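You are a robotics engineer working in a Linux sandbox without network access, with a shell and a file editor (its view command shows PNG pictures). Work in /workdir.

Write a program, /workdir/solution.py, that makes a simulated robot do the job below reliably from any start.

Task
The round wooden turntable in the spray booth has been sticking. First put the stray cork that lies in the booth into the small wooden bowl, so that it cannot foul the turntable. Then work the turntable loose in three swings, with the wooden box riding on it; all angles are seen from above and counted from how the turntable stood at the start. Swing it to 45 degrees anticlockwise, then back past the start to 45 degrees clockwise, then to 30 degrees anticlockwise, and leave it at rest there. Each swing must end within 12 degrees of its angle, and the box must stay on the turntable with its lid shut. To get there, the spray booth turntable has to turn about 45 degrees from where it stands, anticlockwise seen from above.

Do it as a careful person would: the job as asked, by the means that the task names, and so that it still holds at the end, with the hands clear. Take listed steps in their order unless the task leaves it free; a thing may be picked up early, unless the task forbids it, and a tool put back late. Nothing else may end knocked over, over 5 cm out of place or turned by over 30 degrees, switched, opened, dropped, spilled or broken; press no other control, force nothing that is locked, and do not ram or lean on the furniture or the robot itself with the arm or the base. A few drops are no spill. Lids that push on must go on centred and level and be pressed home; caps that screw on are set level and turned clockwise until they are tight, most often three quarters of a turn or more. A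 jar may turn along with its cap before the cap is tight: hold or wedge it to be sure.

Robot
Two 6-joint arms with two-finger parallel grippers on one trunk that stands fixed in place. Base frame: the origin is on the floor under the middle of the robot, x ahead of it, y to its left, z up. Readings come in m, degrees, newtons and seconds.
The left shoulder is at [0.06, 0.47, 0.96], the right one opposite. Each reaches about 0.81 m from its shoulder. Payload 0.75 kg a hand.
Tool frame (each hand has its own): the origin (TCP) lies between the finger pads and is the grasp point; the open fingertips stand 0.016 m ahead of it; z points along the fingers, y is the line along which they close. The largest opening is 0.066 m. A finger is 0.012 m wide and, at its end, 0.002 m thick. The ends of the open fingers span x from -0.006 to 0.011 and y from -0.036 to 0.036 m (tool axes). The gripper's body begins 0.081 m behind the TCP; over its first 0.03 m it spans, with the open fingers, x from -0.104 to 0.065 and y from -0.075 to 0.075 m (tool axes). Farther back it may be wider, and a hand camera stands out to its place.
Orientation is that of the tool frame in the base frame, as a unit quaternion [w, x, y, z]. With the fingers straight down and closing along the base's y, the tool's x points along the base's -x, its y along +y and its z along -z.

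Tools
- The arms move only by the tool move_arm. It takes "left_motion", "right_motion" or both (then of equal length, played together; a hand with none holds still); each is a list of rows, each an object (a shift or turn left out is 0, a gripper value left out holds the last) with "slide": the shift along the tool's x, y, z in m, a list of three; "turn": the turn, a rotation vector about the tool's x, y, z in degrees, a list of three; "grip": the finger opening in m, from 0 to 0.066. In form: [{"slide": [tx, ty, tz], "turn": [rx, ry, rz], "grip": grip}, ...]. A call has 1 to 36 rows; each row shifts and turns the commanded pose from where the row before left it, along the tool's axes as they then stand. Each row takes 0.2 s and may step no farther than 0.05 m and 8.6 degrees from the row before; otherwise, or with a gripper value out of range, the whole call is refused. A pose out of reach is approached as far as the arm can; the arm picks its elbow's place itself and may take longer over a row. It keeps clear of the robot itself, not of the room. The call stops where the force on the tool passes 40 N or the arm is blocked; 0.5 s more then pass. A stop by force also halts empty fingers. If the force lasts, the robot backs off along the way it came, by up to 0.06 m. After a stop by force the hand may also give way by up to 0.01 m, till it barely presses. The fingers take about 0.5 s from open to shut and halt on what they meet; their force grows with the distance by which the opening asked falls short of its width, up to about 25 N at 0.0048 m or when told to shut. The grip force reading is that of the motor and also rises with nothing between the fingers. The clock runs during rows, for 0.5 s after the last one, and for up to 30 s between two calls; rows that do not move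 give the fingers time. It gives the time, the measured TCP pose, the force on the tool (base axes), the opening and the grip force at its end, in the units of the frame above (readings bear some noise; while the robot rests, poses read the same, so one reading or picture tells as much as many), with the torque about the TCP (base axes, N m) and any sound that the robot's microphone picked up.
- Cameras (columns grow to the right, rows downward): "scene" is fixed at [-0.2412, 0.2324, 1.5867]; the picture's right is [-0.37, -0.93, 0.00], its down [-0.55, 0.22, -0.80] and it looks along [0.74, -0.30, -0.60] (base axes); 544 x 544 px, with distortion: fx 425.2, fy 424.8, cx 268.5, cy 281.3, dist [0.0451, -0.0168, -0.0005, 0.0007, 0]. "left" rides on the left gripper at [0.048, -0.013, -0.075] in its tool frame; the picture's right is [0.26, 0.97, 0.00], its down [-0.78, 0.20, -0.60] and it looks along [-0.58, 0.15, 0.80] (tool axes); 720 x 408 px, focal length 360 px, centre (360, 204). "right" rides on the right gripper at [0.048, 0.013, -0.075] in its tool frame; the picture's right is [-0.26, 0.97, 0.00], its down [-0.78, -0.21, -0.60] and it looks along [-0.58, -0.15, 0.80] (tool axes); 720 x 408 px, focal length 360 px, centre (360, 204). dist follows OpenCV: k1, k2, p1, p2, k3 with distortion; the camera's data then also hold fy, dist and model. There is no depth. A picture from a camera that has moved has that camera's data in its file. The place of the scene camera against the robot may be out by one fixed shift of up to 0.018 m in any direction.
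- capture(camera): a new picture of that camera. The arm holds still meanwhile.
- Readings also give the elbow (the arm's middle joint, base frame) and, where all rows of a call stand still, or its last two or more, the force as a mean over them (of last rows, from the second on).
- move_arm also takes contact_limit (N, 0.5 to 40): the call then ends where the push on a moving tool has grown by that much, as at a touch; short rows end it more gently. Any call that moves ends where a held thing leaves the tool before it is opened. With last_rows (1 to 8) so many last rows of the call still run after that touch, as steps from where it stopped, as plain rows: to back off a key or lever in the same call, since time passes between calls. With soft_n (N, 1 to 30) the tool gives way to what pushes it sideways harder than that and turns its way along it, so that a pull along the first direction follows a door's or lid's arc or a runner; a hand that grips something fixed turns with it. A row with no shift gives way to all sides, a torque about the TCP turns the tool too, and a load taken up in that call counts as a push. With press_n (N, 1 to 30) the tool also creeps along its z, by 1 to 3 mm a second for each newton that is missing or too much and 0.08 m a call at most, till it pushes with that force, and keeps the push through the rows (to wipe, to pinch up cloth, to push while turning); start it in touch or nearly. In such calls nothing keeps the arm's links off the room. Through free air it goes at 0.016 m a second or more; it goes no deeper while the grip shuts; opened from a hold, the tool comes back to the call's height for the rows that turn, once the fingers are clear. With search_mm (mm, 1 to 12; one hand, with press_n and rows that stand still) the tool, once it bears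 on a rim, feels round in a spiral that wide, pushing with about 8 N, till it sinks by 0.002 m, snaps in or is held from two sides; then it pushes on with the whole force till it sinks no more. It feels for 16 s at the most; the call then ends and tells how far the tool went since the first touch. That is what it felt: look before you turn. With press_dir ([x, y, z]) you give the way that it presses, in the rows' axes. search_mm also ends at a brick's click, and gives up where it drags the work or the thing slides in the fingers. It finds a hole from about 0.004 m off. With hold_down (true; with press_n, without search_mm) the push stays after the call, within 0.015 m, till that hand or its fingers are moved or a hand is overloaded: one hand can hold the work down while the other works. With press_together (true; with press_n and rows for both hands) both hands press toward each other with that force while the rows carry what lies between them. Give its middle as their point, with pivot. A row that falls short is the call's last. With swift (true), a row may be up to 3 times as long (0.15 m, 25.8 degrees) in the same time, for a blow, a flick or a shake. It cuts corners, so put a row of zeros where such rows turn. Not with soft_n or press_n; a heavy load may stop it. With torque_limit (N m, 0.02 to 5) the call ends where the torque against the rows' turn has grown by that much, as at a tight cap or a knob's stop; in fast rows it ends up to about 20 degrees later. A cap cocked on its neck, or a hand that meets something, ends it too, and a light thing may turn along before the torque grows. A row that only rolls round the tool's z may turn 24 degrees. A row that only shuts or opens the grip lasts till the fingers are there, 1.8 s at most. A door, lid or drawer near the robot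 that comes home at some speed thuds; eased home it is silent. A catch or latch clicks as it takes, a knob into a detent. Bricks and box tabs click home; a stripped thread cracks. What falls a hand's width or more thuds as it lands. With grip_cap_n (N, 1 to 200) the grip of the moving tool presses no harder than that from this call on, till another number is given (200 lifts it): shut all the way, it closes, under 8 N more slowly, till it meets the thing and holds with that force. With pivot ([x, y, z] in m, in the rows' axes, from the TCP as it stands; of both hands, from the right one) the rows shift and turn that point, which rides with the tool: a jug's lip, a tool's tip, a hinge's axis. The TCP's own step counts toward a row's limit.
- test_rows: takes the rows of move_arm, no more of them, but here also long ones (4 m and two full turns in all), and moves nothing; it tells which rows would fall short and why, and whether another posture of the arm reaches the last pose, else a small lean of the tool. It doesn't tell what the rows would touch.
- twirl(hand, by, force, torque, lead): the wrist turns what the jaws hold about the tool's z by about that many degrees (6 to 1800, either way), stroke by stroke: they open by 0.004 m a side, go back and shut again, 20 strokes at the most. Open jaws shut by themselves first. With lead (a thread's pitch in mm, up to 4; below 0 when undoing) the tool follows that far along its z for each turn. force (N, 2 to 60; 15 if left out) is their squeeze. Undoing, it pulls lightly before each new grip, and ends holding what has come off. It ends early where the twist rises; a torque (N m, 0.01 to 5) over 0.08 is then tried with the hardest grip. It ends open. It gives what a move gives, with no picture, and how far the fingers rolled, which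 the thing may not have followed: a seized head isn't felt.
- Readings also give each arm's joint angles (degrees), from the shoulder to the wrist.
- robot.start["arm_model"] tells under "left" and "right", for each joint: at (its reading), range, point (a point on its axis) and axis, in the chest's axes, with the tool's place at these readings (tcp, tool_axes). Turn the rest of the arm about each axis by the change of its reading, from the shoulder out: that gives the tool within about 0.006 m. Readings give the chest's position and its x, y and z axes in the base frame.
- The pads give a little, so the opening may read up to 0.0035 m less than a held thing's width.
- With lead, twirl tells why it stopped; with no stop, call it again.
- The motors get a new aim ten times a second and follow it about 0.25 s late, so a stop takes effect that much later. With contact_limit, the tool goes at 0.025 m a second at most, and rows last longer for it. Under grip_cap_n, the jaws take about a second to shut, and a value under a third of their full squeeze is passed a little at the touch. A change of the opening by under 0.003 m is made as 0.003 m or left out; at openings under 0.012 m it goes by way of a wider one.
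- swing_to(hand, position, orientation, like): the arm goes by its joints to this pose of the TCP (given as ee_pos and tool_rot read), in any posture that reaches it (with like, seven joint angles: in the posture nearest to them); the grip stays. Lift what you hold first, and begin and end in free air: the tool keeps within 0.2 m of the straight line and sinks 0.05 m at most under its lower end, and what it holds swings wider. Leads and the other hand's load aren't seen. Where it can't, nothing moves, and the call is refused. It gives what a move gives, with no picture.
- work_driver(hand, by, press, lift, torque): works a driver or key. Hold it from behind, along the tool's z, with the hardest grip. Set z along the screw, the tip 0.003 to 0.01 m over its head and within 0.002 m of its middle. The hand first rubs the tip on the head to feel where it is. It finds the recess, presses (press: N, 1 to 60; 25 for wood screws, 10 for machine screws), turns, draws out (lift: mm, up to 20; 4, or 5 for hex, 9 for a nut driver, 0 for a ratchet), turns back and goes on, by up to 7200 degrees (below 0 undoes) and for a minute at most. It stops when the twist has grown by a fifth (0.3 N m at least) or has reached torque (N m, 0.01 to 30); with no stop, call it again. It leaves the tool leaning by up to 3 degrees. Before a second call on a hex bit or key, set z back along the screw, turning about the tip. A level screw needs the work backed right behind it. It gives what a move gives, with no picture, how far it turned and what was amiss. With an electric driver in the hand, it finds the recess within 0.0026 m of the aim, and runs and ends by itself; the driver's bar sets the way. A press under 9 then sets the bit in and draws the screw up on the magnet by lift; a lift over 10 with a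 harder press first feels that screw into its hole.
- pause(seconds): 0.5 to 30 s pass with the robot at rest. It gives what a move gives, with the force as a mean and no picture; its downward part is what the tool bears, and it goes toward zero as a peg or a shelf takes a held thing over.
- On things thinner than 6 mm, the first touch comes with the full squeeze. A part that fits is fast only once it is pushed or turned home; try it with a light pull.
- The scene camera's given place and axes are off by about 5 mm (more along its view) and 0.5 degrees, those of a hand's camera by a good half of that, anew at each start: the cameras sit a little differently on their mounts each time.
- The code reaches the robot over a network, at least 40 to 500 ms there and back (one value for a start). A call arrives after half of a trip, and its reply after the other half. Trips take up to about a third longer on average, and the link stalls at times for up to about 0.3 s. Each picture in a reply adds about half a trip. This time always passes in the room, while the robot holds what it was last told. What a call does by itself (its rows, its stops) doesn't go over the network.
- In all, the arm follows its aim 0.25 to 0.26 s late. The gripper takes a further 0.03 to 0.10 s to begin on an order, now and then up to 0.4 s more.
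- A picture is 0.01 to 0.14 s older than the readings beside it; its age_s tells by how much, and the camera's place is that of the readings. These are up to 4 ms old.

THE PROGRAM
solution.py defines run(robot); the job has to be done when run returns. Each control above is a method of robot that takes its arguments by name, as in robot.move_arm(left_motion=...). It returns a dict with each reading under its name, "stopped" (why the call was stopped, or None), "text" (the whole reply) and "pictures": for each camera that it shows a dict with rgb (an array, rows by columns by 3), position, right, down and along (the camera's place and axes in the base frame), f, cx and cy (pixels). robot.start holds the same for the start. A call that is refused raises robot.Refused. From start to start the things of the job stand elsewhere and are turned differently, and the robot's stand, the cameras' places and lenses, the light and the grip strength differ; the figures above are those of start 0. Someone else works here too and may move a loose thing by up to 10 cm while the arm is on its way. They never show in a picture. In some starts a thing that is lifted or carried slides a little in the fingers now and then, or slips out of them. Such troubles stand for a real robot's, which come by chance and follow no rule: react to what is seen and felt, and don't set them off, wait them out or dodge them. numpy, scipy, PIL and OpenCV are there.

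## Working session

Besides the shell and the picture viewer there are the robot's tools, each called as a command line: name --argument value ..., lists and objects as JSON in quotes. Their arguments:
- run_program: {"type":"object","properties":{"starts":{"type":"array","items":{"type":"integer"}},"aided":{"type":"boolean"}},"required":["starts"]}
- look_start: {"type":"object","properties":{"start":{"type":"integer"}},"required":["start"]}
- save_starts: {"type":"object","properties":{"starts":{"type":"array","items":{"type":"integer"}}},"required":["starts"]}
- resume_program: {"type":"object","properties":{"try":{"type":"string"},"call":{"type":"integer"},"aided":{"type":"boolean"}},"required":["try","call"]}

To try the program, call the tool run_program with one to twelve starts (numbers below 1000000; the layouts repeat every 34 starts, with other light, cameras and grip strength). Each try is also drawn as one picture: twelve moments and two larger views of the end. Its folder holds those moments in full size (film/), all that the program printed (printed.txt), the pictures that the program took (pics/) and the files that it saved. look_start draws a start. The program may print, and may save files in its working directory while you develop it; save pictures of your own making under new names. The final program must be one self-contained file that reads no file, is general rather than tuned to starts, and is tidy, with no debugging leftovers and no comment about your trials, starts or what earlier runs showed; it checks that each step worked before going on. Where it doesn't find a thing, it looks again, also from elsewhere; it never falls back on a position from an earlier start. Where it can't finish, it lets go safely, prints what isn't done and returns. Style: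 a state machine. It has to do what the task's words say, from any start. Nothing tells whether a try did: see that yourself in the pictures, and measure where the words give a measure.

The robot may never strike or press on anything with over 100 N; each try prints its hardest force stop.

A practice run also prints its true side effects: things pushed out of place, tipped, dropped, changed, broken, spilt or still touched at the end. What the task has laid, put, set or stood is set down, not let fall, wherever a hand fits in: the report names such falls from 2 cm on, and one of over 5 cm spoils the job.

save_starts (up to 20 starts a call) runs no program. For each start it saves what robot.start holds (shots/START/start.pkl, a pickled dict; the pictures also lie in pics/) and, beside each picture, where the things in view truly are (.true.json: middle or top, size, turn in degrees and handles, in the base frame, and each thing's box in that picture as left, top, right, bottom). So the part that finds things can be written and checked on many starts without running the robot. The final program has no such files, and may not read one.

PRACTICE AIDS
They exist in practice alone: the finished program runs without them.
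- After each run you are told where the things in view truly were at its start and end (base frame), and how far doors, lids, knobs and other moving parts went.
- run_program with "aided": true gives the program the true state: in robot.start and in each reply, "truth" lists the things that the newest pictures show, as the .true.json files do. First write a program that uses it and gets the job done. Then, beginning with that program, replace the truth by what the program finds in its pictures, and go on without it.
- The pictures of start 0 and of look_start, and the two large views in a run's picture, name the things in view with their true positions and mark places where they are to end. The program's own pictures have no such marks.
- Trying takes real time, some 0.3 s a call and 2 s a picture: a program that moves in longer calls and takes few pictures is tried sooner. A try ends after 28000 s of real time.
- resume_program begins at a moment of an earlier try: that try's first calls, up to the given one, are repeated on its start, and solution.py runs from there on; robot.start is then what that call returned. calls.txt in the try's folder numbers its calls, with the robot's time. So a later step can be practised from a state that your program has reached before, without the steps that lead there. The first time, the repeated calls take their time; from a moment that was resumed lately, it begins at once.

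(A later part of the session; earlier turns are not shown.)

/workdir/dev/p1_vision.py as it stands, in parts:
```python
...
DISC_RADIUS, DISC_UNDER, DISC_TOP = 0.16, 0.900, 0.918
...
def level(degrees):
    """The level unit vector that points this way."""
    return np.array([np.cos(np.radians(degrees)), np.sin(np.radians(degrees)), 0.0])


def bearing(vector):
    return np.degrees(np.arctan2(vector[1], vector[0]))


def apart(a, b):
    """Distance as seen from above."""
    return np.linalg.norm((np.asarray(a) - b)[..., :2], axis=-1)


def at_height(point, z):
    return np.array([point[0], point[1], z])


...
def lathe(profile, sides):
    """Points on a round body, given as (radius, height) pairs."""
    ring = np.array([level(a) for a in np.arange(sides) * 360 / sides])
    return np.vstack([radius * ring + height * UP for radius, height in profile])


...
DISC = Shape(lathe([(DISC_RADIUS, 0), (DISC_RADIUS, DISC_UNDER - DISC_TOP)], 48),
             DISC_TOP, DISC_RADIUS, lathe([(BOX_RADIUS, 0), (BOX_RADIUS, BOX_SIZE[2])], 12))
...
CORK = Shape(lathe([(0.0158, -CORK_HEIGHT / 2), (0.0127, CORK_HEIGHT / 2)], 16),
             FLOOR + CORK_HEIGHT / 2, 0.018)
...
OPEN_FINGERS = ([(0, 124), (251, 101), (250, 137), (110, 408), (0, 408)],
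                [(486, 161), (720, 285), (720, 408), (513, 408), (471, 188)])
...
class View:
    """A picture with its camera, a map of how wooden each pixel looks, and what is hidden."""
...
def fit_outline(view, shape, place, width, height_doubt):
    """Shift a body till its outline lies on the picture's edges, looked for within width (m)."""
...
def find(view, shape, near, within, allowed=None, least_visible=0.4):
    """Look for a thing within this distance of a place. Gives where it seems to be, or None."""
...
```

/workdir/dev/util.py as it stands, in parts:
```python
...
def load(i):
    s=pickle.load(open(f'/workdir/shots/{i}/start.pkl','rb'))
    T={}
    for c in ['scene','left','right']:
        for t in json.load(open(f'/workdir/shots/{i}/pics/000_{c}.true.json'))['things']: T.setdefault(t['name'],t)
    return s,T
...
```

```bash
cd /workdir/dev; cat > m5.py <<'E'
import sys,glob,time; from util import *; from sol import *
np.set_printoptions(precision=1,suppress=True,linewidth=200)
D=pickle.load(open('cal.pkl','rb'))
def ranged(hand,place,height):
    reach=np.sqrt(np.sum((place-hand)**2)-(height-hand[2])**2); return at_height(hand+reach*level(bearing(place-hand)),height)
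for name,sh,doubt in (('now',DISC,None),('tight',DISC,0.002),('half',DISC._replace(points=lathe([(0.16,0),(0.16,-0.009)],48)),0.02),('top',DISC._replace(points=lathe([(0.16,0)],48)),0.02),('r158',DISC._replace(points=lathe([(0.159,0),(0.159,-0.018)],48)),0.02)):
  E=[]
  for run,P in D.items():
    T=P[-1][2]; d=at_height(T['spray booth turntable']['pivot'],DISC_TOP); o=[]
    for t,p,T,po in P[1:4]:
        v=View(p,OPEN_FINGERS); s=find(v,DISC,d,0.06,least_visible=0.2).place
        if doubt: s=fit_outline(v,sh,s if doubt>0.01 else at_height(s,DISC_TOP),0.008,doubt)
        r=ranged(po.position,s,DISC_TOP); o.append(1000*(apart(r,po.position)-apart(d,po.position)))
    E.append(o)
  print(name,np.mean(E,0),np.std(E,0))
for run,P in D.items():
    o=[]
    for t,p,T,po in P:
        if not ('take_cork/look' in t or 'see_cork' in t): continue
        d=at_height(T['spray booth turntable']['pivot'],DISC_TOP); ck=np.array(T['bottle cork']['centre'])
        v=View(p,OPEN_FINGERS); s=find(v,CORK,ck,0.05,least_visible=0.5); sd=find(v,DISC,d,0.03,least_visible=0.15)
        if s is None or apart(ck,d)>0.26: continue
        c=fit_outline(v,CORK,at_height(s.place,CORK.height),0.005,0.0013+0.025*apart(s.place,po.position))
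        if sd is None: o.append('none'); continue
        dl=fit_outline(v,DISC,at_height(sd.place,DISC_TOP+c[2]-CORK.height),0.008,0.001)
        o.append(f"{1000*(apart(c,sd.place)-apart(ck,d)):.1f}/{1000*(apart(c,dl)-apart(ck,d)):.1f} {1000*(c-ck)}")
    if o: print(run,round(apart(ck,d),3),*o[:3],sep=' | ')
E
python3 m5.py
```

```text
now [10.1  4.  13.2] [9.6 5.2 7.6]
tight [9.2 3.6 5.6] [ 5.1  6.2 10.6]
half [ 5.5  3.2 11.8] [9.2 5.8 9.8]
top [0.2 2.4 7.7] [8.3 5.5 6.7]
r158 [ 9.1  1.8 10.6] [11.9  6.   9.3]
007_start0 | 0.262 | 3.7/3.5 [ 6.4  3.7 -0.6] | -62.5/-62.1 [ 2.5 -0.  -0.4]
007_start2 | 0.259 | none | none | none
008_start14 | 0.184 | 2.3/1.6 [ 1.6  0.8 -0.7] | -3.3/2.4 [ 3.3  0.5 -0.7] | -30.8/-29.6 [ 2.2 -0.3 -0.5]
009_start1 | 0.118 | -5.5/2.6 [  8.5 -10.8  -0.4] | -14.2/-16.8 [ 7.6 -7.5 -0.3] | -9.0/-8.1 [ 3.2 -6.9 -0.2]
009_start3 | 0.206 | -1.5/2.5 [ 3.8 -5.1 -0.5] | -3.4/3.1 [ 4.  -1.7 -0.6] | -1.5/3.2 [ 3.1 -1.5 -0.6]
009_start4 | 0.25 | 51.0/56.0 [-6.1  8.2 -0.3] | 36.7/23.1 [ 1.8  6.2 -0.3] | 34.2/27.6 [ 3.2  4.3 -0.3]
009_start6 | 0.22 | none | none | none
009_start8 | 0.239 | 7.2/4.0 [ 6.2  5.  -0.4] | 17.2/25.0 [ 2.9  1.8 -0.3] | -1.3/3.6 [ 2.1 -0.6 -0.2]
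009_start9 | 0.19 | 6.5/10.8 [-8.1  8.3 -0.3] | 7.9/8.8 [-4.4  5.3 -0.1] | 7.6/11.4 [-1.6  4.3  0.2]
```

```bash
cd /workdir/dev && cat build.sh && wc -l p1_vision.py p2_arm.py p3_job.py devtail.py && cat p1_vision.py
```

```text
#!/bin/bash
cd /workdir/dev
cat p1_vision.py p2_arm.py p3_job.py > sol.py
if [ "$1" = final ]; then cp sol.py ../solution.py; else cat sol.py devtail.py > ../solution.py; fi
python3 -c "import ast;ast.parse(open('/workdir/solution.py').read()); import sol; print('ok')"
  351 p1_vision.py
  248 p2_arm.py
  533 p3_job.py
   47 devtail.py
 1179 total
"""Put the cork into the bowl, then work the spray booth turntable loose in three swings.

The left hand does the job. It finds things by fitting their known outlines to its pictures, so
that close work is measured from the hand itself. It turns the disc with its shut fingertips
pressed on the top near the rim, and reads the angle off the box that rides on it.
"""
from collections import Counter, namedtuple

import cv2
import numpy as np
from scipy.ndimage import gaussian_filter1d, map_coordinates
from scipy.spatial.transform import Rotation

SWINGS = (45.0, -45.0, 30.0)
SWING_LIMIT = 12.0

# Sizes of the booth and its things (m). Heights are in the base frame.
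FLOOR = 0.872
BOOTH_FRONT, BOOTH_BACK, BOOTH_SIDE = 0.30, 0.30, 0.385  # from the turntable's axis
DISC_RADIUS, DISC_UNDER, DISC_TOP = 0.16, 0.900, 0.918
BOX_SIZE, BOX_RADIUS = np.array([0.102, 0.132, 0.083]), 0.085
BOWL_RADIUS, BOWL_HEIGHT, BOWL_BASE = 0.0575, 0.037, 0.007
CORK_HEIGHT = 0.030
UP = np.array([0.0, 0.0, 1.0])


# ---------------------------------------------------------------- geometry

def turn(axis, degrees):
    return Rotation.from_euler(axis, degrees, degrees=True).as_matrix()


def level(degrees):
    """The level unit vector that points this way."""
    return np.array([np.cos(np.radians(degrees)), np.sin(np.radians(degrees)), 0.0])


def bearing(vector):
    return np.degrees(np.arctan2(vector[1], vector[0]))


def apart(a, b):
    """Distance as seen from above."""
    return np.linalg.norm((np.asarray(a) - b)[..., :2], axis=-1)


def at_height(point, z):
    return np.array([point[0], point[1], z])


def wrap(degrees, period):
    return (degrees + period / 2) % period - period / 2


def lathe(profile, sides):
    """Points on a round body, given as (radius, height) pairs."""
    ring = np.array([level(a) for a in np.arange(sides) * 360 / sides])
    return np.vstack([radius * ring + height * UP for radius, height in profile])


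def grid(*ranges):
    return np.stack(np.meshgrid(*ranges, indexing="ij"), -1).reshape(-1, len(ranges))


def span(half, step):
    count = int(round(half / step))
    return np.arange(-count, count + 1) * step


# A shape's points are given from its reference place, which rests at the given height.
# Its load is the room taken by what rides on it and may hide its outline.
Shape = namedtuple("Shape", "points height radius load", defaults=[None])
DISC = Shape(lathe([(DISC_RADIUS, 0), (DISC_RADIUS, DISC_UNDER - DISC_TOP)], 48),
             DISC_TOP, DISC_RADIUS, lathe([(BOX_RADIUS, 0), (BOX_RADIUS, BOX_SIZE[2])], 12))
BOWL = Shape(lathe([(BOWL_RADIUS, 0), (0.0545, -0.012), (0.047, -0.026), (0.033, -BOWL_HEIGHT)], 24),
             FLOOR + BOWL_HEIGHT, BOWL_RADIUS)
CORK = Shape(lathe([(0.0158, -CORK_HEIGHT / 2), (0.0127, CORK_HEIGHT / 2)], 16),
             FLOOR + CORK_HEIGHT / 2, 0.018)
BOX_CORNERS = np.array([(-1, -1, 0), (-1, 1, 0), (1, 1, 0), (1, -1, 0)]) * BOX_SIZE / 2

# Edges of the open fingertips in the tool frame: the end, the inner back and the outer front one.
TIP_EDGES = np.array([np.array(edge) * (1, side, 1) for side in (-1, 1) for edge in (
    [(-0.0037, 0.033, 0.016), (0.0065, 0.033, 0.016)],
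    [(-0.0037, 0.033, 0.016), (-0.0086, 0.033, -0.014)],
    [(0.0065, 0.0346, 0.016), (0.0131, 0.0455, -0.014)])])
# Where the fingers show in the left hand's picture (px), open and on the cork.
OPEN_FINGERS = ([(0, 124), (251, 101), (250, 137), (110, 408), (0, 408)],
                [(486, 161), (720, 285), (720, 408), (513, 408), (471, 188)])
HOLDING_FINGERS = ([(0, 144), (110, 160), (318, 118), (320, 150), (217, 408), (0, 408)],
                   [(438, 152), (585, 260), (720, 290), (720, 408), (437, 408), (420, 215)])


# ---------------------------------------------------------------- seeing

class View:
    """A picture with its camera, a map of how wooden each pixel looks, and what is hidden."""

    def __init__(self, picture, fingers=()):
        self.origin = np.array(picture["position"], float)
        self.axes = np.array([picture[name] for name in ("right", "down", "along")], float)
        self.focal = np.array([picture["f"], picture.get("fy", picture["f"])])
        self.centre = np.array([picture["cx"], picture["cy"]])
        self.radial = np.array(picture.get("dist", (0.0, 0.0)), float)[:2]
        rgb = cv2.GaussianBlur(np.asarray(picture["rgb"], np.float32), (0, 0), 1.0)
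        red, green, blue = np.moveaxis(rgb, 2, 0)
        # The booth is grey, so the cooler pixels tell the camera's colour cast.
        cast = np.percentile(((red + 3) / (blue + 3))[red >= np.percentile(red, 40)], 15)
        self.wood = (red - min(cast, 1.25) * blue) / (red + 90)
        self.light = np.log(red + 40)
        self.edges = red - min(cast, 1.25) * blue + 0.15 * red
        self.hue = cv2.GaussianBlur((red - green) / (np.maximum(red - blue, 0) + 5), (0, 0), 1.5)
        self.hidden = np.zeros(red.shape, np.uint8)
        for finger in fingers:
            self.hide(finger, 10)

    def hide(self, pixels, margin):
        polygon = [np.clip(pixels, -5000, 5000).astype(np.int32)]
        cv2.fillPoly(self.hidden, polygon, 1)
        cv2.polylines(self.hidden, polygon, True, 1, 2 * margin)

    def hide_body(self, points, margin):
        points = points[self.depth(points) > 0.02]
        if len(points) > 2:
            self.hide(cv2.convexHull(self.project(points).astype(np.float32))[:, 0], margin)

    def slopes(self, blur):
        """The gradients of brightness and of woodenness."""
        layers = [cv2.GaussianBlur(layer, (0, 0), blur) * blur / 8 for layer in (0.25 * self.light, self.wood)]
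        return [(cv2.Sobel(layer, -1, 1, 0), cv2.Sobel(layer, -1, 0, 1)) for layer in layers]

    def depth(self, points):
        return (points - self.origin) @ self.axes[2]

    def project(self, points):
        local = (points - self.origin) @ self.axes.T
        flat = local[..., :2] / np.maximum(local[..., 2:], 0.01)
        square = np.minimum((flat ** 2).sum(-1, keepdims=True), 1.5)
        return flat * (1 + square * (self.radial[0] + square * self.radial[1])) * self.focal + self.centre

    def sample(self, image, pixels):
        return map_coordinates(image, [pixels[..., 1], pixels[..., 0]], order=1, mode="nearest")

    def shows(self, pixels):
        rows, columns = self.hidden.shape
        x, y = np.moveaxis(np.round(pixels).astype(int), -1, 0)
        inside = (x > 1) & (x < columns - 2) & (y > 1) & (y < rows - 2)
        return inside & (self.hidden[np.clip(y, 0, rows - 1), np.clip(x, 0, columns - 1)] == 0)

    def scale(self, places):
        """Pixels to a metre at these places."""
        return self.focal[0] / np.maximum(self.depth(places), 0.03)

    def outline(self, shape, places, count):
        """For a convex shape at each place: pixels round its silhouette, their outward normals,
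        and which of them its load leaves free."""
        normals = lathe([(1, 0)], 2 * count)[:, :2]
        rays = normals[::2]
        corners = self.project(places[:, None] + shape.points)
        middle = corners.mean(1, keepdims=True)
        support = ((corners - middle) @ normals.T).max(1)
        lengths = support[:, None] / np.maximum(rays @ normals.T, 1e-6)
        pixels = middle + lengths.min(2)[..., None] * rays
        free = np.ones(pixels.shape[:2], bool)
        if shape.load is not None:
            load = (self.project(places[:, None] + shape.load) @ rays.T).max(1, keepdims=True)
            free = (pixels @ rays.T > load).any(2)
        return pixels, normals[lengths.argmin(2)], free

    def grounded(self, place, height):
        """The place at a known height, by range and bearing, which a nodding camera leaves true."""
        ray = place - self.origin
        reach = np.sqrt(max(ray @ ray - (height - self.origin[2]) ** 2, 1e-6))
        return at_height(self.origin + reach * level(bearing(ray)), height)

    def straighten(self, place, height):
        """Nod the camera till this place lies at its known height; gives the place then."""
        true = self.grounded(place, height)
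        nod = Rotation.align_vectors([true - self.origin], [place - self.origin])[0]
        self.axes = self.axes @ nod.as_matrix().T
        return true


def outline_match(view, shape, places, width, count=24):
    """For each place, how much of the visible outline has wood within and none without, and how
    much of the outline is visible. The two sides are compared this far (m) from the outline."""
    pixels, normals, free = view.outline(shape, places, count)
    offset = normals * np.maximum(width * view.scale(places), 2.0)[:, None, None]
    visible = free & view.shows(pixels - offset) & view.shows(pixels + offset)
    within, without = view.sample(view.wood, pixels - offset), view.sample(view.wood, pixels + offset)
    contrast = np.clip((within - without) / (0.025 + 0.3 * np.maximum(within, 0)), 0, 1)
    contrast *= np.clip((within - 0.04) / 0.04, 0, 1)
    return (contrast * visible).sum(1) / np.maximum(visible.sum(1), 1), visible.mean(1)


def fit_outline(view, shape, place, width, height_doubt):
    """Shift a body till its outline lies on the picture's edges, looked for within width (m)."""
    start = place = np.array(place, float)
    probes = np.vstack([np.zeros(3), 0.001 * np.eye(3)])
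    for narrowing in (1.0, 1.0, 0.6, 0.6, 0.35, 0.35):
        pixels, normals, free = view.outline(shape, place + probes, 64)
        slopes = np.einsum("kij,ij->ik", pixels[1:] - pixels[0], normals[0]) / 0.001
        half = int(np.clip(narrowing * width * view.scale(place), 3, 40))
        steps = np.arange(-half, half + 1.0)
        lines = pixels[0][:, None] + steps[:, None] * normals[0][:, None]
        fall = -gaussian_filter1d(view.sample(view.edges, lines), 1.0, order=1, mode="nearest")
        fall = np.maximum(fall, 0) * view.shows(lines)
        strength = fall.max(1) * (free[0] & view.shows(pixels[0]))
        peak = (fall * (1 - 0.5 * (steps / half) ** 2)).argmax(1)
        close = fall * (np.abs(steps - steps[peak][:, None]) <= 1)
        misses = (close @ steps) / (close.sum(1) + 1e-9)
        trust = np.minimum(strength / (np.percentile(strength, 85) + 1e-9), 1) ** 2
        prior = np.diag(1 / np.array([0.05, 0.05, height_doubt]))
        shift = np.zeros(3)
        for _ in range(4):
            weight = np.sqrt(trust / (1 + ((misses - slopes @ shift) / (0.3 * half)) ** 2)) / 4
            shift = np.linalg.lstsq(np.vstack([slopes * weight[:, None], prior]),
                                    np.r_[misses * weight, prior @ (start - place)], rcond=None)[0]
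        place = place + shift
    return place


Sighting = namedtuple("Sighting", "place match visible")


def find(view, shape, near, within, allowed=None, least_visible=0.4):
    """Look for a thing within this distance of a place. Gives where it seems to be, or None."""
    step = np.clip(shape.radius / 9, 0.004, 0.012)
    # A camera that points a few degrees off makes far things seem too high or too low.
    doubt = 0.004 + 0.06 * apart(near, view.origin)
    rises = span(doubt, 0.012) if shape.radius > 0.03 else [0.0]
    places = grid(span(within, step), span(within, step), rises) + at_height(near, shape.height)
    keep = (apart(places, near) <= within) & (view.depth(places) > 0.05)
    if allowed is not None:
        keep &= allowed(places)
    places = places[keep]
    rough = view.project(places[:, None] + 0.6 * shape.points[::7])
    wooden = (view.sample(view.wood, rough) > 0.07) & view.shows(rough)
    places = places[wooden.mean(1) > least_visible / 2]
    if not len(places):
        return None
    parts = [outline_match(view, shape, part, step)
             for part in np.array_split(places, len(places) // 2000 + 1)]
    match, visible = np.concatenate(parts, axis=1)
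    merit = (match - 0.4) * visible * (visible > 0.8 * least_visible)
    best = None
    for _ in range(4):
        if merit.max() < 0.06:
            break
        seed = places[merit.argmax()]
        merit[apart(places, seed) < 0.5 * shape.radius] = 0
        place = fit_outline(view, shape, seed, 1.5 * step, doubt)
        (fits,), (shown,) = outline_match(view, shape, place[None], 0.5 * step, 48)
        if fits > 0.6 and shown >= least_visible and abs(place[2] - shape.height) < 0.012 + 2 * doubt:
            if best is None or (fits - 0.4) * shown > (best.match - 0.4) * best.visible:
                best = Sighting(place, fits, shown)
    return best


def cork_shape(heading):
    """The cork upright, or on its side with its axis along this heading."""
    if heading is None:
        return CORK
    return CORK._replace(points=CORK.points @ (turn("z", heading) @ turn("y", 96)).T)


def cork_attitude(view, place):
    """The place and heading (None if upright) at which the cork's outline fits best."""
    fits = []
    for heading in (None, *range(0, 360, 20)):
        shape = cork_shape(heading)
        fitted = fit_outline(view, shape, place, 0.005, 0.01)
        pixels, normals, _ = view.outline(shape, fitted[None], 64)
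        offset = normals[0] * max(0.0008 * view.scale(fitted), 1.5)
        fall = view.sample(view.edges, pixels[0] - offset) - view.sample(view.edges, pixels[0] + offset)
        sharpness = np.mean(np.sqrt(np.maximum(fall, 0)) * view.shows(pixels[0]))
        fits.append((sharpness * (1.05 if heading is None else 1), len(fits), fitted, heading))
    return max(fits)[2:]


def cork_match_in_bowl(view, bowl):
    """How clearly something of the cork's shape and redder hue shows within the bowl (0 to 1)."""
    shifts = grid(span(0.028, 0.002), span(0.028, 0.002), [0.0])
    middle = bowl + (BOWL_BASE + CORK_HEIGHT / 2 - BOWL_HEIGHT) * UP
    pixels, normals, _ = view.outline(CORK, middle + shifts[apart(shifts, 0) < 0.028], 32)
    offset = normals * 0.004 * view.scale(middle)
    within, without = view.sample(view.hue, pixels - offset), view.sample(view.hue, pixels + offset)
    return np.percentile(np.clip((within - without) / 0.06, 0, 1), 30, axis=1).max()


def edge_match(view, slopes, edges, shifts, contrast):
    """How well straight edges, given by their ends, lie on the picture's, for each shift."""
    points = edges[:, :1] + np.linspace(0.1, 0.9, 7)[:, None] * (edges[:, 1:] - edges[:, :1])
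    pixels = view.project(points + shifts[:, None, None])
    tangent = pixels[:, :, -1:] - pixels[:, :, :1]
    tangent /= np.linalg.norm(tangent, axis=-1, keepdims=True)
    across = [view.sample(dx, pixels) * tangent[..., 1] - view.sample(dy, pixels) * tangent[..., 0]
              for dx, dy in slopes]
    return (np.tanh(np.linalg.norm(across, axis=0) / contrast) * view.shows(pixels)).mean((1, 2))


class Mount:
    """Where the camera truly sits on the hand, learnt from where the open fingertips show."""

    SHIFTS = grid(span(0.011, 0.001), span(0.008, 0.001), span(0.011, 0.001))

    def __init__(self):
        self.nominal = None
        self.pictures = 0
        self.scores = -30 * (self.SHIFTS ** 2).sum(1)

    def learn(self, view, pose):
        if self.nominal is None:
            self.nominal = pose.rotation.T @ (view.origin - pose.position)
        view.origin = pose.position + pose.rotation @ self.nominal
        edges = TIP_EDGES @ pose.rotation.T + pose.position
        self.scores += edge_match(view, view.slopes(1.2), edges, -self.SHIFTS @ pose.rotation.T, 0.02)
        self.pictures += 1

    def camera_place(self, pose):
        return pose.position + pose.rotation @ (self.nominal + self.SHIFTS[self.scores.argmax()])


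def box_edges(view, place, yaw):
    """The ends of the box's edges that show from this camera."""
    corners = BOX_CORNERS @ turn("z", yaw).T + place
    middles = (corners + np.roll(corners, -1, 0)) / 2
    facing = ((view.origin - middles) * (middles - place)).sum(1) > 0
    edges = []
    for k in range(4):
        a, b, rise = corners[k], corners[(k + 1) % 4], BOX_SIZE[2] * UP
        edges.append((a + rise, b + rise))
        if facing[k]:
            edges.append((a, b))
        if facing[k] != facing[k - 1]:
            edges.append((a, a + rise))
    return np.array(edges)


BoxSighting = namedtuple("BoxSighting", "place yaw match")


def find_box(view, disc, within):
    """The box on the disc: its place and its yaw, which repeats every half turn; or None."""
    place, yaw = disc, 0.0
    for yaw_span, yaw_step, half, step, blur in ((90, 5, within, 0.007, 2.5), (7, 1, 0.008, 0.002, 1.2)):
        yaws, shifts = yaw + span(yaw_span, yaw_step), grid(span(half, step), span(half, step), [0.0])
        slopes = view.slopes(blur)
        scores = np.array([edge_match(view, slopes, box_edges(view, place, y), shifts, 0.012) for y in yaws])
        i, j = np.unravel_index(scores.argmax(), scores.shape)
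        place, yaw = place + shifts[j], yaws[i]
    return BoxSighting(place, yaw, scores.max()) if scores.max() > 0.4 else None
```

```bash
cd /workdir/dev && cat p2_arm.py
```

```text
# ---------------------------------------------------------------- moving

Pose = namedtuple("Pose", "position rotation")
FINGERS_DOWN = np.diag([-1.0, 1.0, -1.0])
OPEN = 0.066
# A nearly stretched arm reads its friction as a great force, so this much reach (m) is kept spare.
EASY_SPARE, LEAST_SPARE = 0.03, 0.018

# Friction leaves each joint this far (degrees) behind its aim, when it falls and when it rises.
LAG_FALLING = np.radians([-0.2, -1.6, -0.5, -0.15, -0.6, -0.2])
LAG_RISING = np.radians([0.2, 0.4, 0.6, 0.15, 0.1, 0.2])


class Stopped(Exception):
    """The robot ended a move early."""


def lean_of(pose):
    """How far the fingers lean from straight down (degrees)."""
    return np.degrees(np.arccos(np.clip(-pose.rotation[2, 2], -1, 1)))


def subdivide(poses, step, degrees=7.5):
    path = [poses[0]]
    for a, b in zip(poses, poses[1:]):
        shift, spin = b.position - a.position, Rotation.from_matrix(a.rotation.T @ b.rotation).as_rotvec()
        count = int(max(np.linalg.norm(shift) / step, np.degrees(np.linalg.norm(spin)) / degrees)) + 1
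        for part in np.arange(1, count + 1) / count:
            path.append(Pose(a.position + part * shift,
                             a.rotation @ Rotation.from_rotvec(part * spin).as_matrix()))
    return path


def rows_along(path):
    return [{"slide": (a.rotation.T @ (b.position - a.position)).tolist(),
             "turn": Rotation.from_matrix(a.rotation.T @ b.rotation).as_rotvec(degrees=True).tolist()}
            for a, b in zip(path, path[1:])]


class Arm:
    """One arm: what it can reach, and moves that allow for the friction of its joints."""

    def __init__(self, robot, side):
        self.robot, self.side, self.reading = robot, side, robot.start
        model = robot.start["arm_model"][side]
        chest, frame = np.array(robot.start["chest position"]), np.array(robot.start["chest axes"])
        self.joints = [i for i, (low, high) in enumerate(model["range"]) if high > low]
        self.rest = np.radians(model["at"])[self.joints]
        self.pivots = np.array(model["point"])[self.joints] @ frame + chest
        self.axes = np.array(model["axis"])[self.joints] @ frame
        self.tool = Pose(np.array(model["tcp"]) @ frame + chest,
                         Rotation.from_matrix((np.array(model["tool_axes"]) @ frame).T).as_matrix())
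        self.shoulder, elbow, wrist = self.pivots[[1, 2, 4]]
        self.upper, self.fore = np.linalg.norm(elbow - self.shoulder), np.linalg.norm(wrist - elbow)
        self.hand = np.linalg.norm(self.tool.position - wrist)
        self.lag = np.zeros(6)

    @property
    def pose(self):
        w, x, y, z = self.reading[self.side + "_tool_rot"]
        return Pose(np.array(self.reading[self.side + "_ee_pos"], float),
                    Rotation.from_quat([x, y, z, w]).as_matrix())

    @property
    def gap(self):
        return self.reading[self.side + "_finger_gap"]

    def heading(self, point):
        return bearing(point - self.shoulder)

    def posture(self, pose):
        """How far the arm is from being stretched out (m), and the wrist's bend (degrees)."""
        wrist = pose.position - self.hand * pose.rotation[:, 2] - self.shoulder
        length = np.linalg.norm(wrist)
        inner = np.arccos(min((self.fore ** 2 + length ** 2 - self.upper ** 2) / (2 * self.fore * length), 1))
        slope = np.arcsin(wrist[2] / length) - inner
        forearm = np.cos(slope) * level(bearing(wrist)) + np.sin(slope) * UP
        bend = np.degrees(np.arccos(np.clip(forearm @ pose.rotation[:, 2], -1, 1)))
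        return self.upper + self.fore - length, bend

    def leaning(self, point, lean, veer=0.0, roll=0.0):
        """The rotation with the fingers leaning away from the shoulder, or veering from that way."""
        return (turn("z", self.heading(point) + veer) @ turn("y", -lean) @ FINGERS_DOWN
                @ turn("z", -roll))

    def pose_at(self, point, lean, veer=0.0, roll=0.0):
        """A pose at this point that leans as told, or as much more as it takes to get there."""
        for lean in np.arange(lean, max(lean + 1, 72)):
            pose = Pose(np.array(point, float), self.leaning(point, lean, veer, roll))
            if self.posture(pose)[0] > (EASY_SPARE if lean < 50 else LEAST_SPARE):
                break
        return pose

    def shifted(self, point):
        """The present pose moved to this point, leaning further if it has to."""
        rotation, side = self.pose.rotation, level(self.heading(point) - 90)
        for extra in range(30):
            pose = Pose(np.array(point, float),
                        Rotation.from_rotvec(extra * side, degrees=True).as_matrix() @ rotation)
            if self.posture(pose)[0] > LEAST_SPARE:
                break
        return pose

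    def forward(self, angles):
        """The tool's pose at these joint angles, and the Jacobian there."""
        rotation, shift, pivots, axes = np.eye(3), np.zeros(3), [], []
        for axis, pivot, angle in zip(self.axes, self.pivots, angles - self.rest):
            pivots.append(rotation @ pivot + shift)
            axes.append(rotation @ axis)
            rotation = rotation @ Rotation.from_rotvec(angle * axis).as_matrix()
            shift = pivots[-1] - rotation @ pivot
        position = rotation @ self.tool.position + shift
        jacobian = np.hstack([np.cross(axes, position - np.array(pivots)), axes]).T
        return Pose(position, rotation @ self.tool.rotation), jacobian

    def solve(self, pose, angles):
        for _ in range(8):
            now, jacobian = self.forward(angles)
            miss = np.r_[pose.position - now.position,
                         Rotation.from_matrix(pose.rotation @ now.rotation.T).as_rotvec()]
            angles = angles + np.linalg.solve(jacobian.T @ jacobian + 2e-4 * np.eye(6), jacobian.T @ miss)
        return angles, jacobian

    def aim(self, pose, jacobian):
        lead = jacobian @ self.lag
        return Pose(pose.position + lead[:3], Rotation.from_rotvec(lead[3:]).as_matrix() @ pose.rotation)

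    def play(self, rows, **options):
        for first in range(0, len(rows), 36):
            self.reading = self.robot.move_arm(**{self.side + "_motion": rows[first:first + 36]}, **options)
            if self.reading["stopped"]:
                self.lag = (LAG_FALLING + LAG_RISING) / 2
                raise Stopped(self.reading["stopped"])

    def move(self, *goals, step=0.04, share=1.0):
        """Go through these poses in straight lines, each joint aiming ahead by its lag.
        A joint that turns back is given this share of the change in its lag."""
        path = subdivide([self.pose, *goals], step)
        angles = np.radians(self.reading[self.side + "_joint angles"])[self.joints]
        angles, jacobian = self.solve(path[0], angles)
        aims = [self.aim(path[0], jacobian)]
        least, most = (self.lag + share * (end - self.lag) for end in (LAG_FALLING, LAG_RISING))
        for before, pose in zip(path, path[1:]):
            ahead, next_jacobian = self.solve(pose, angles)
            self.lag = np.clip(self.lag + 8 * (ahead - angles), least, most)
            if len(aims) == 1:
                aims.append(self.aim(before, jacobian))
            angles, jacobian = ahead, next_jacobian
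            aims.append(self.aim(pose, jacobian))
        self.play(rows_along(subdivide(aims, 0.049, 8.4)))

    def settle(self, goal, within, step=0.02):
        """Go to a pose and correct till the readings are this near (m). Tells whether they are."""
        for _ in range(4):
            miss = np.linalg.norm(self.pose.position - goal.position)
            if miss < within:
                return True
            self.move(goal, step=step, share=1.0 if miss > 0.02 else 0.6)
        return np.linalg.norm(self.pose.position - goal.position) < 2 * within

    def grip(self, gap):
        self.play([{"grip": float(np.clip(gap, 0, OPEN))}])

    def press_along(self, force, poses=(), still_rows=0):
        """Press straight down while standing still or going through these poses."""
        rows = [{}] * still_rows + rows_along(subdivide([self.pose, *poses], 0.04))
        self.lag = LAG_RISING.copy()
        self.play(rows, press_n=force, press_dir=(self.pose.rotation.T @ -UP).tolist())


# ---------------------------------------------------------------- keeping clear

def finger_points(gap):
    """Points on the fingers' edges in the tool frame; the fingers flare towards their base."""
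    z = np.arange(0.016, -0.082, -0.004)
    front = np.interp(-z, [-0.016, 0.038, 0.050, 0.081], [0.011, 0.022, 0.031, 0.035])
    outer = gap / 2 + np.interp(-z, [-0.016, 0.050], [0.003, 0.030])
    return np.vstack([np.c_[x, side * y, z] for x in (front, 0.005 - front)
                      for y in (outer, np.full(len(z), gap / 2)) for side in (-1, 1)])


BODY_POINTS = np.vstack([
    grid(span(0.035, 0.035), span(0.075, 0.025), [-0.081, -0.111]),  # the rail
    grid([-0.104, -0.07], span(0.03, 0.03), [-0.081, -0.111]),  # the bracket
    grid([0.035, 0.065], [-0.028, 0.002], [-0.066, -0.09]),  # the camera
    lathe([(0.05, z) for z in (-0.14, -0.18, -0.22)], 8)])  # the wrist


def hand_points(pose, gap):
    return np.vstack([BODY_POINTS, finger_points(gap)]) @ pose.rotation.T + pose.position


def floor_clearance(pose, gap):
    """The hand's height over the floor; its body's place is less sure than its fingertips'."""
    heights = hand_points(pose, gap)[:, 2] - FLOOR
    return min(heights[:len(BODY_POINTS)].min() - 0.006, heights.min())


def post_distance(points, centre, radius, bottom, top):
    """Distance from an upright cylinder, below 0 within it."""
    out = np.stack([apart(points, centre) - radius,
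                    np.maximum(points[:, 2] - top, bottom - points[:, 2])])
    return np.linalg.norm(np.maximum(out, 0), axis=0) + np.minimum(out.max(0), 0)


def box_distance(points, box):
    return post_distance(points, box, BOX_RADIUS, DISC_TOP, DISC_TOP + BOX_SIZE[2]) - 0.005


def bowl_distance(points, bowl):
    """Distance from the bowl's wall."""
    height = points[:, 2] - bowl[2]
    radius = np.interp(height, [-0.030, -0.022, -0.012, 0], [0.035, 0.045, 0.051, 0.055])
    return np.hypot(apart(points, bowl) - radius, np.maximum(height, 0)) - 0.003


class Booth:
    """What is known of the booth. The spray can stands somewhere in its back right quarter."""

    def __init__(self):
        self.disc = self.box = self.bowl = None

    def inside(self, places, margin):
        x, y = np.moveaxis((places - self.disc)[..., :2], -1, 0)
        return (x > margin - BOOTH_FRONT) & (x < BOOTH_BACK) & (np.abs(y) < BOOTH_SIDE - margin)

    def clearance(self, pose, gap):
        """The least distance of the hand from the walls and from what stands on the floor."""
        points = hand_points(pose, gap)
        x, y, z = (points - at_height(self.disc, FLOOR)).T
        distances = [np.maximum(BOOTH_SIDE - np.abs(y), -BOOTH_FRONT - x).min() - 0.005,
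                     np.max([0.11 - x, y + 0.12, z - 0.2], axis=0).min() + 0.01,
                     post_distance(points, self.disc, DISC_RADIUS, DISC_UNDER, DISC_TOP).min()]
        if self.box is not None:
            distances.append(box_distance(points, self.box.place).min())
        if self.bowl is not None:
            distances.append(bowl_distance(points, self.bowl).min())
        return min(distances)

    def way_round(self, start, end):
        """Points from start to end that keep off the turntable."""
        points = np.linspace(start, end, int(apart(start, end) / 0.04) + 2)[1:]
        for point in points[:-1]:
            short = DISC_RADIUS + 0.04 - apart(point, self.disc)
            point += max(short, 0) * level(bearing(point - self.disc))
        return points
```

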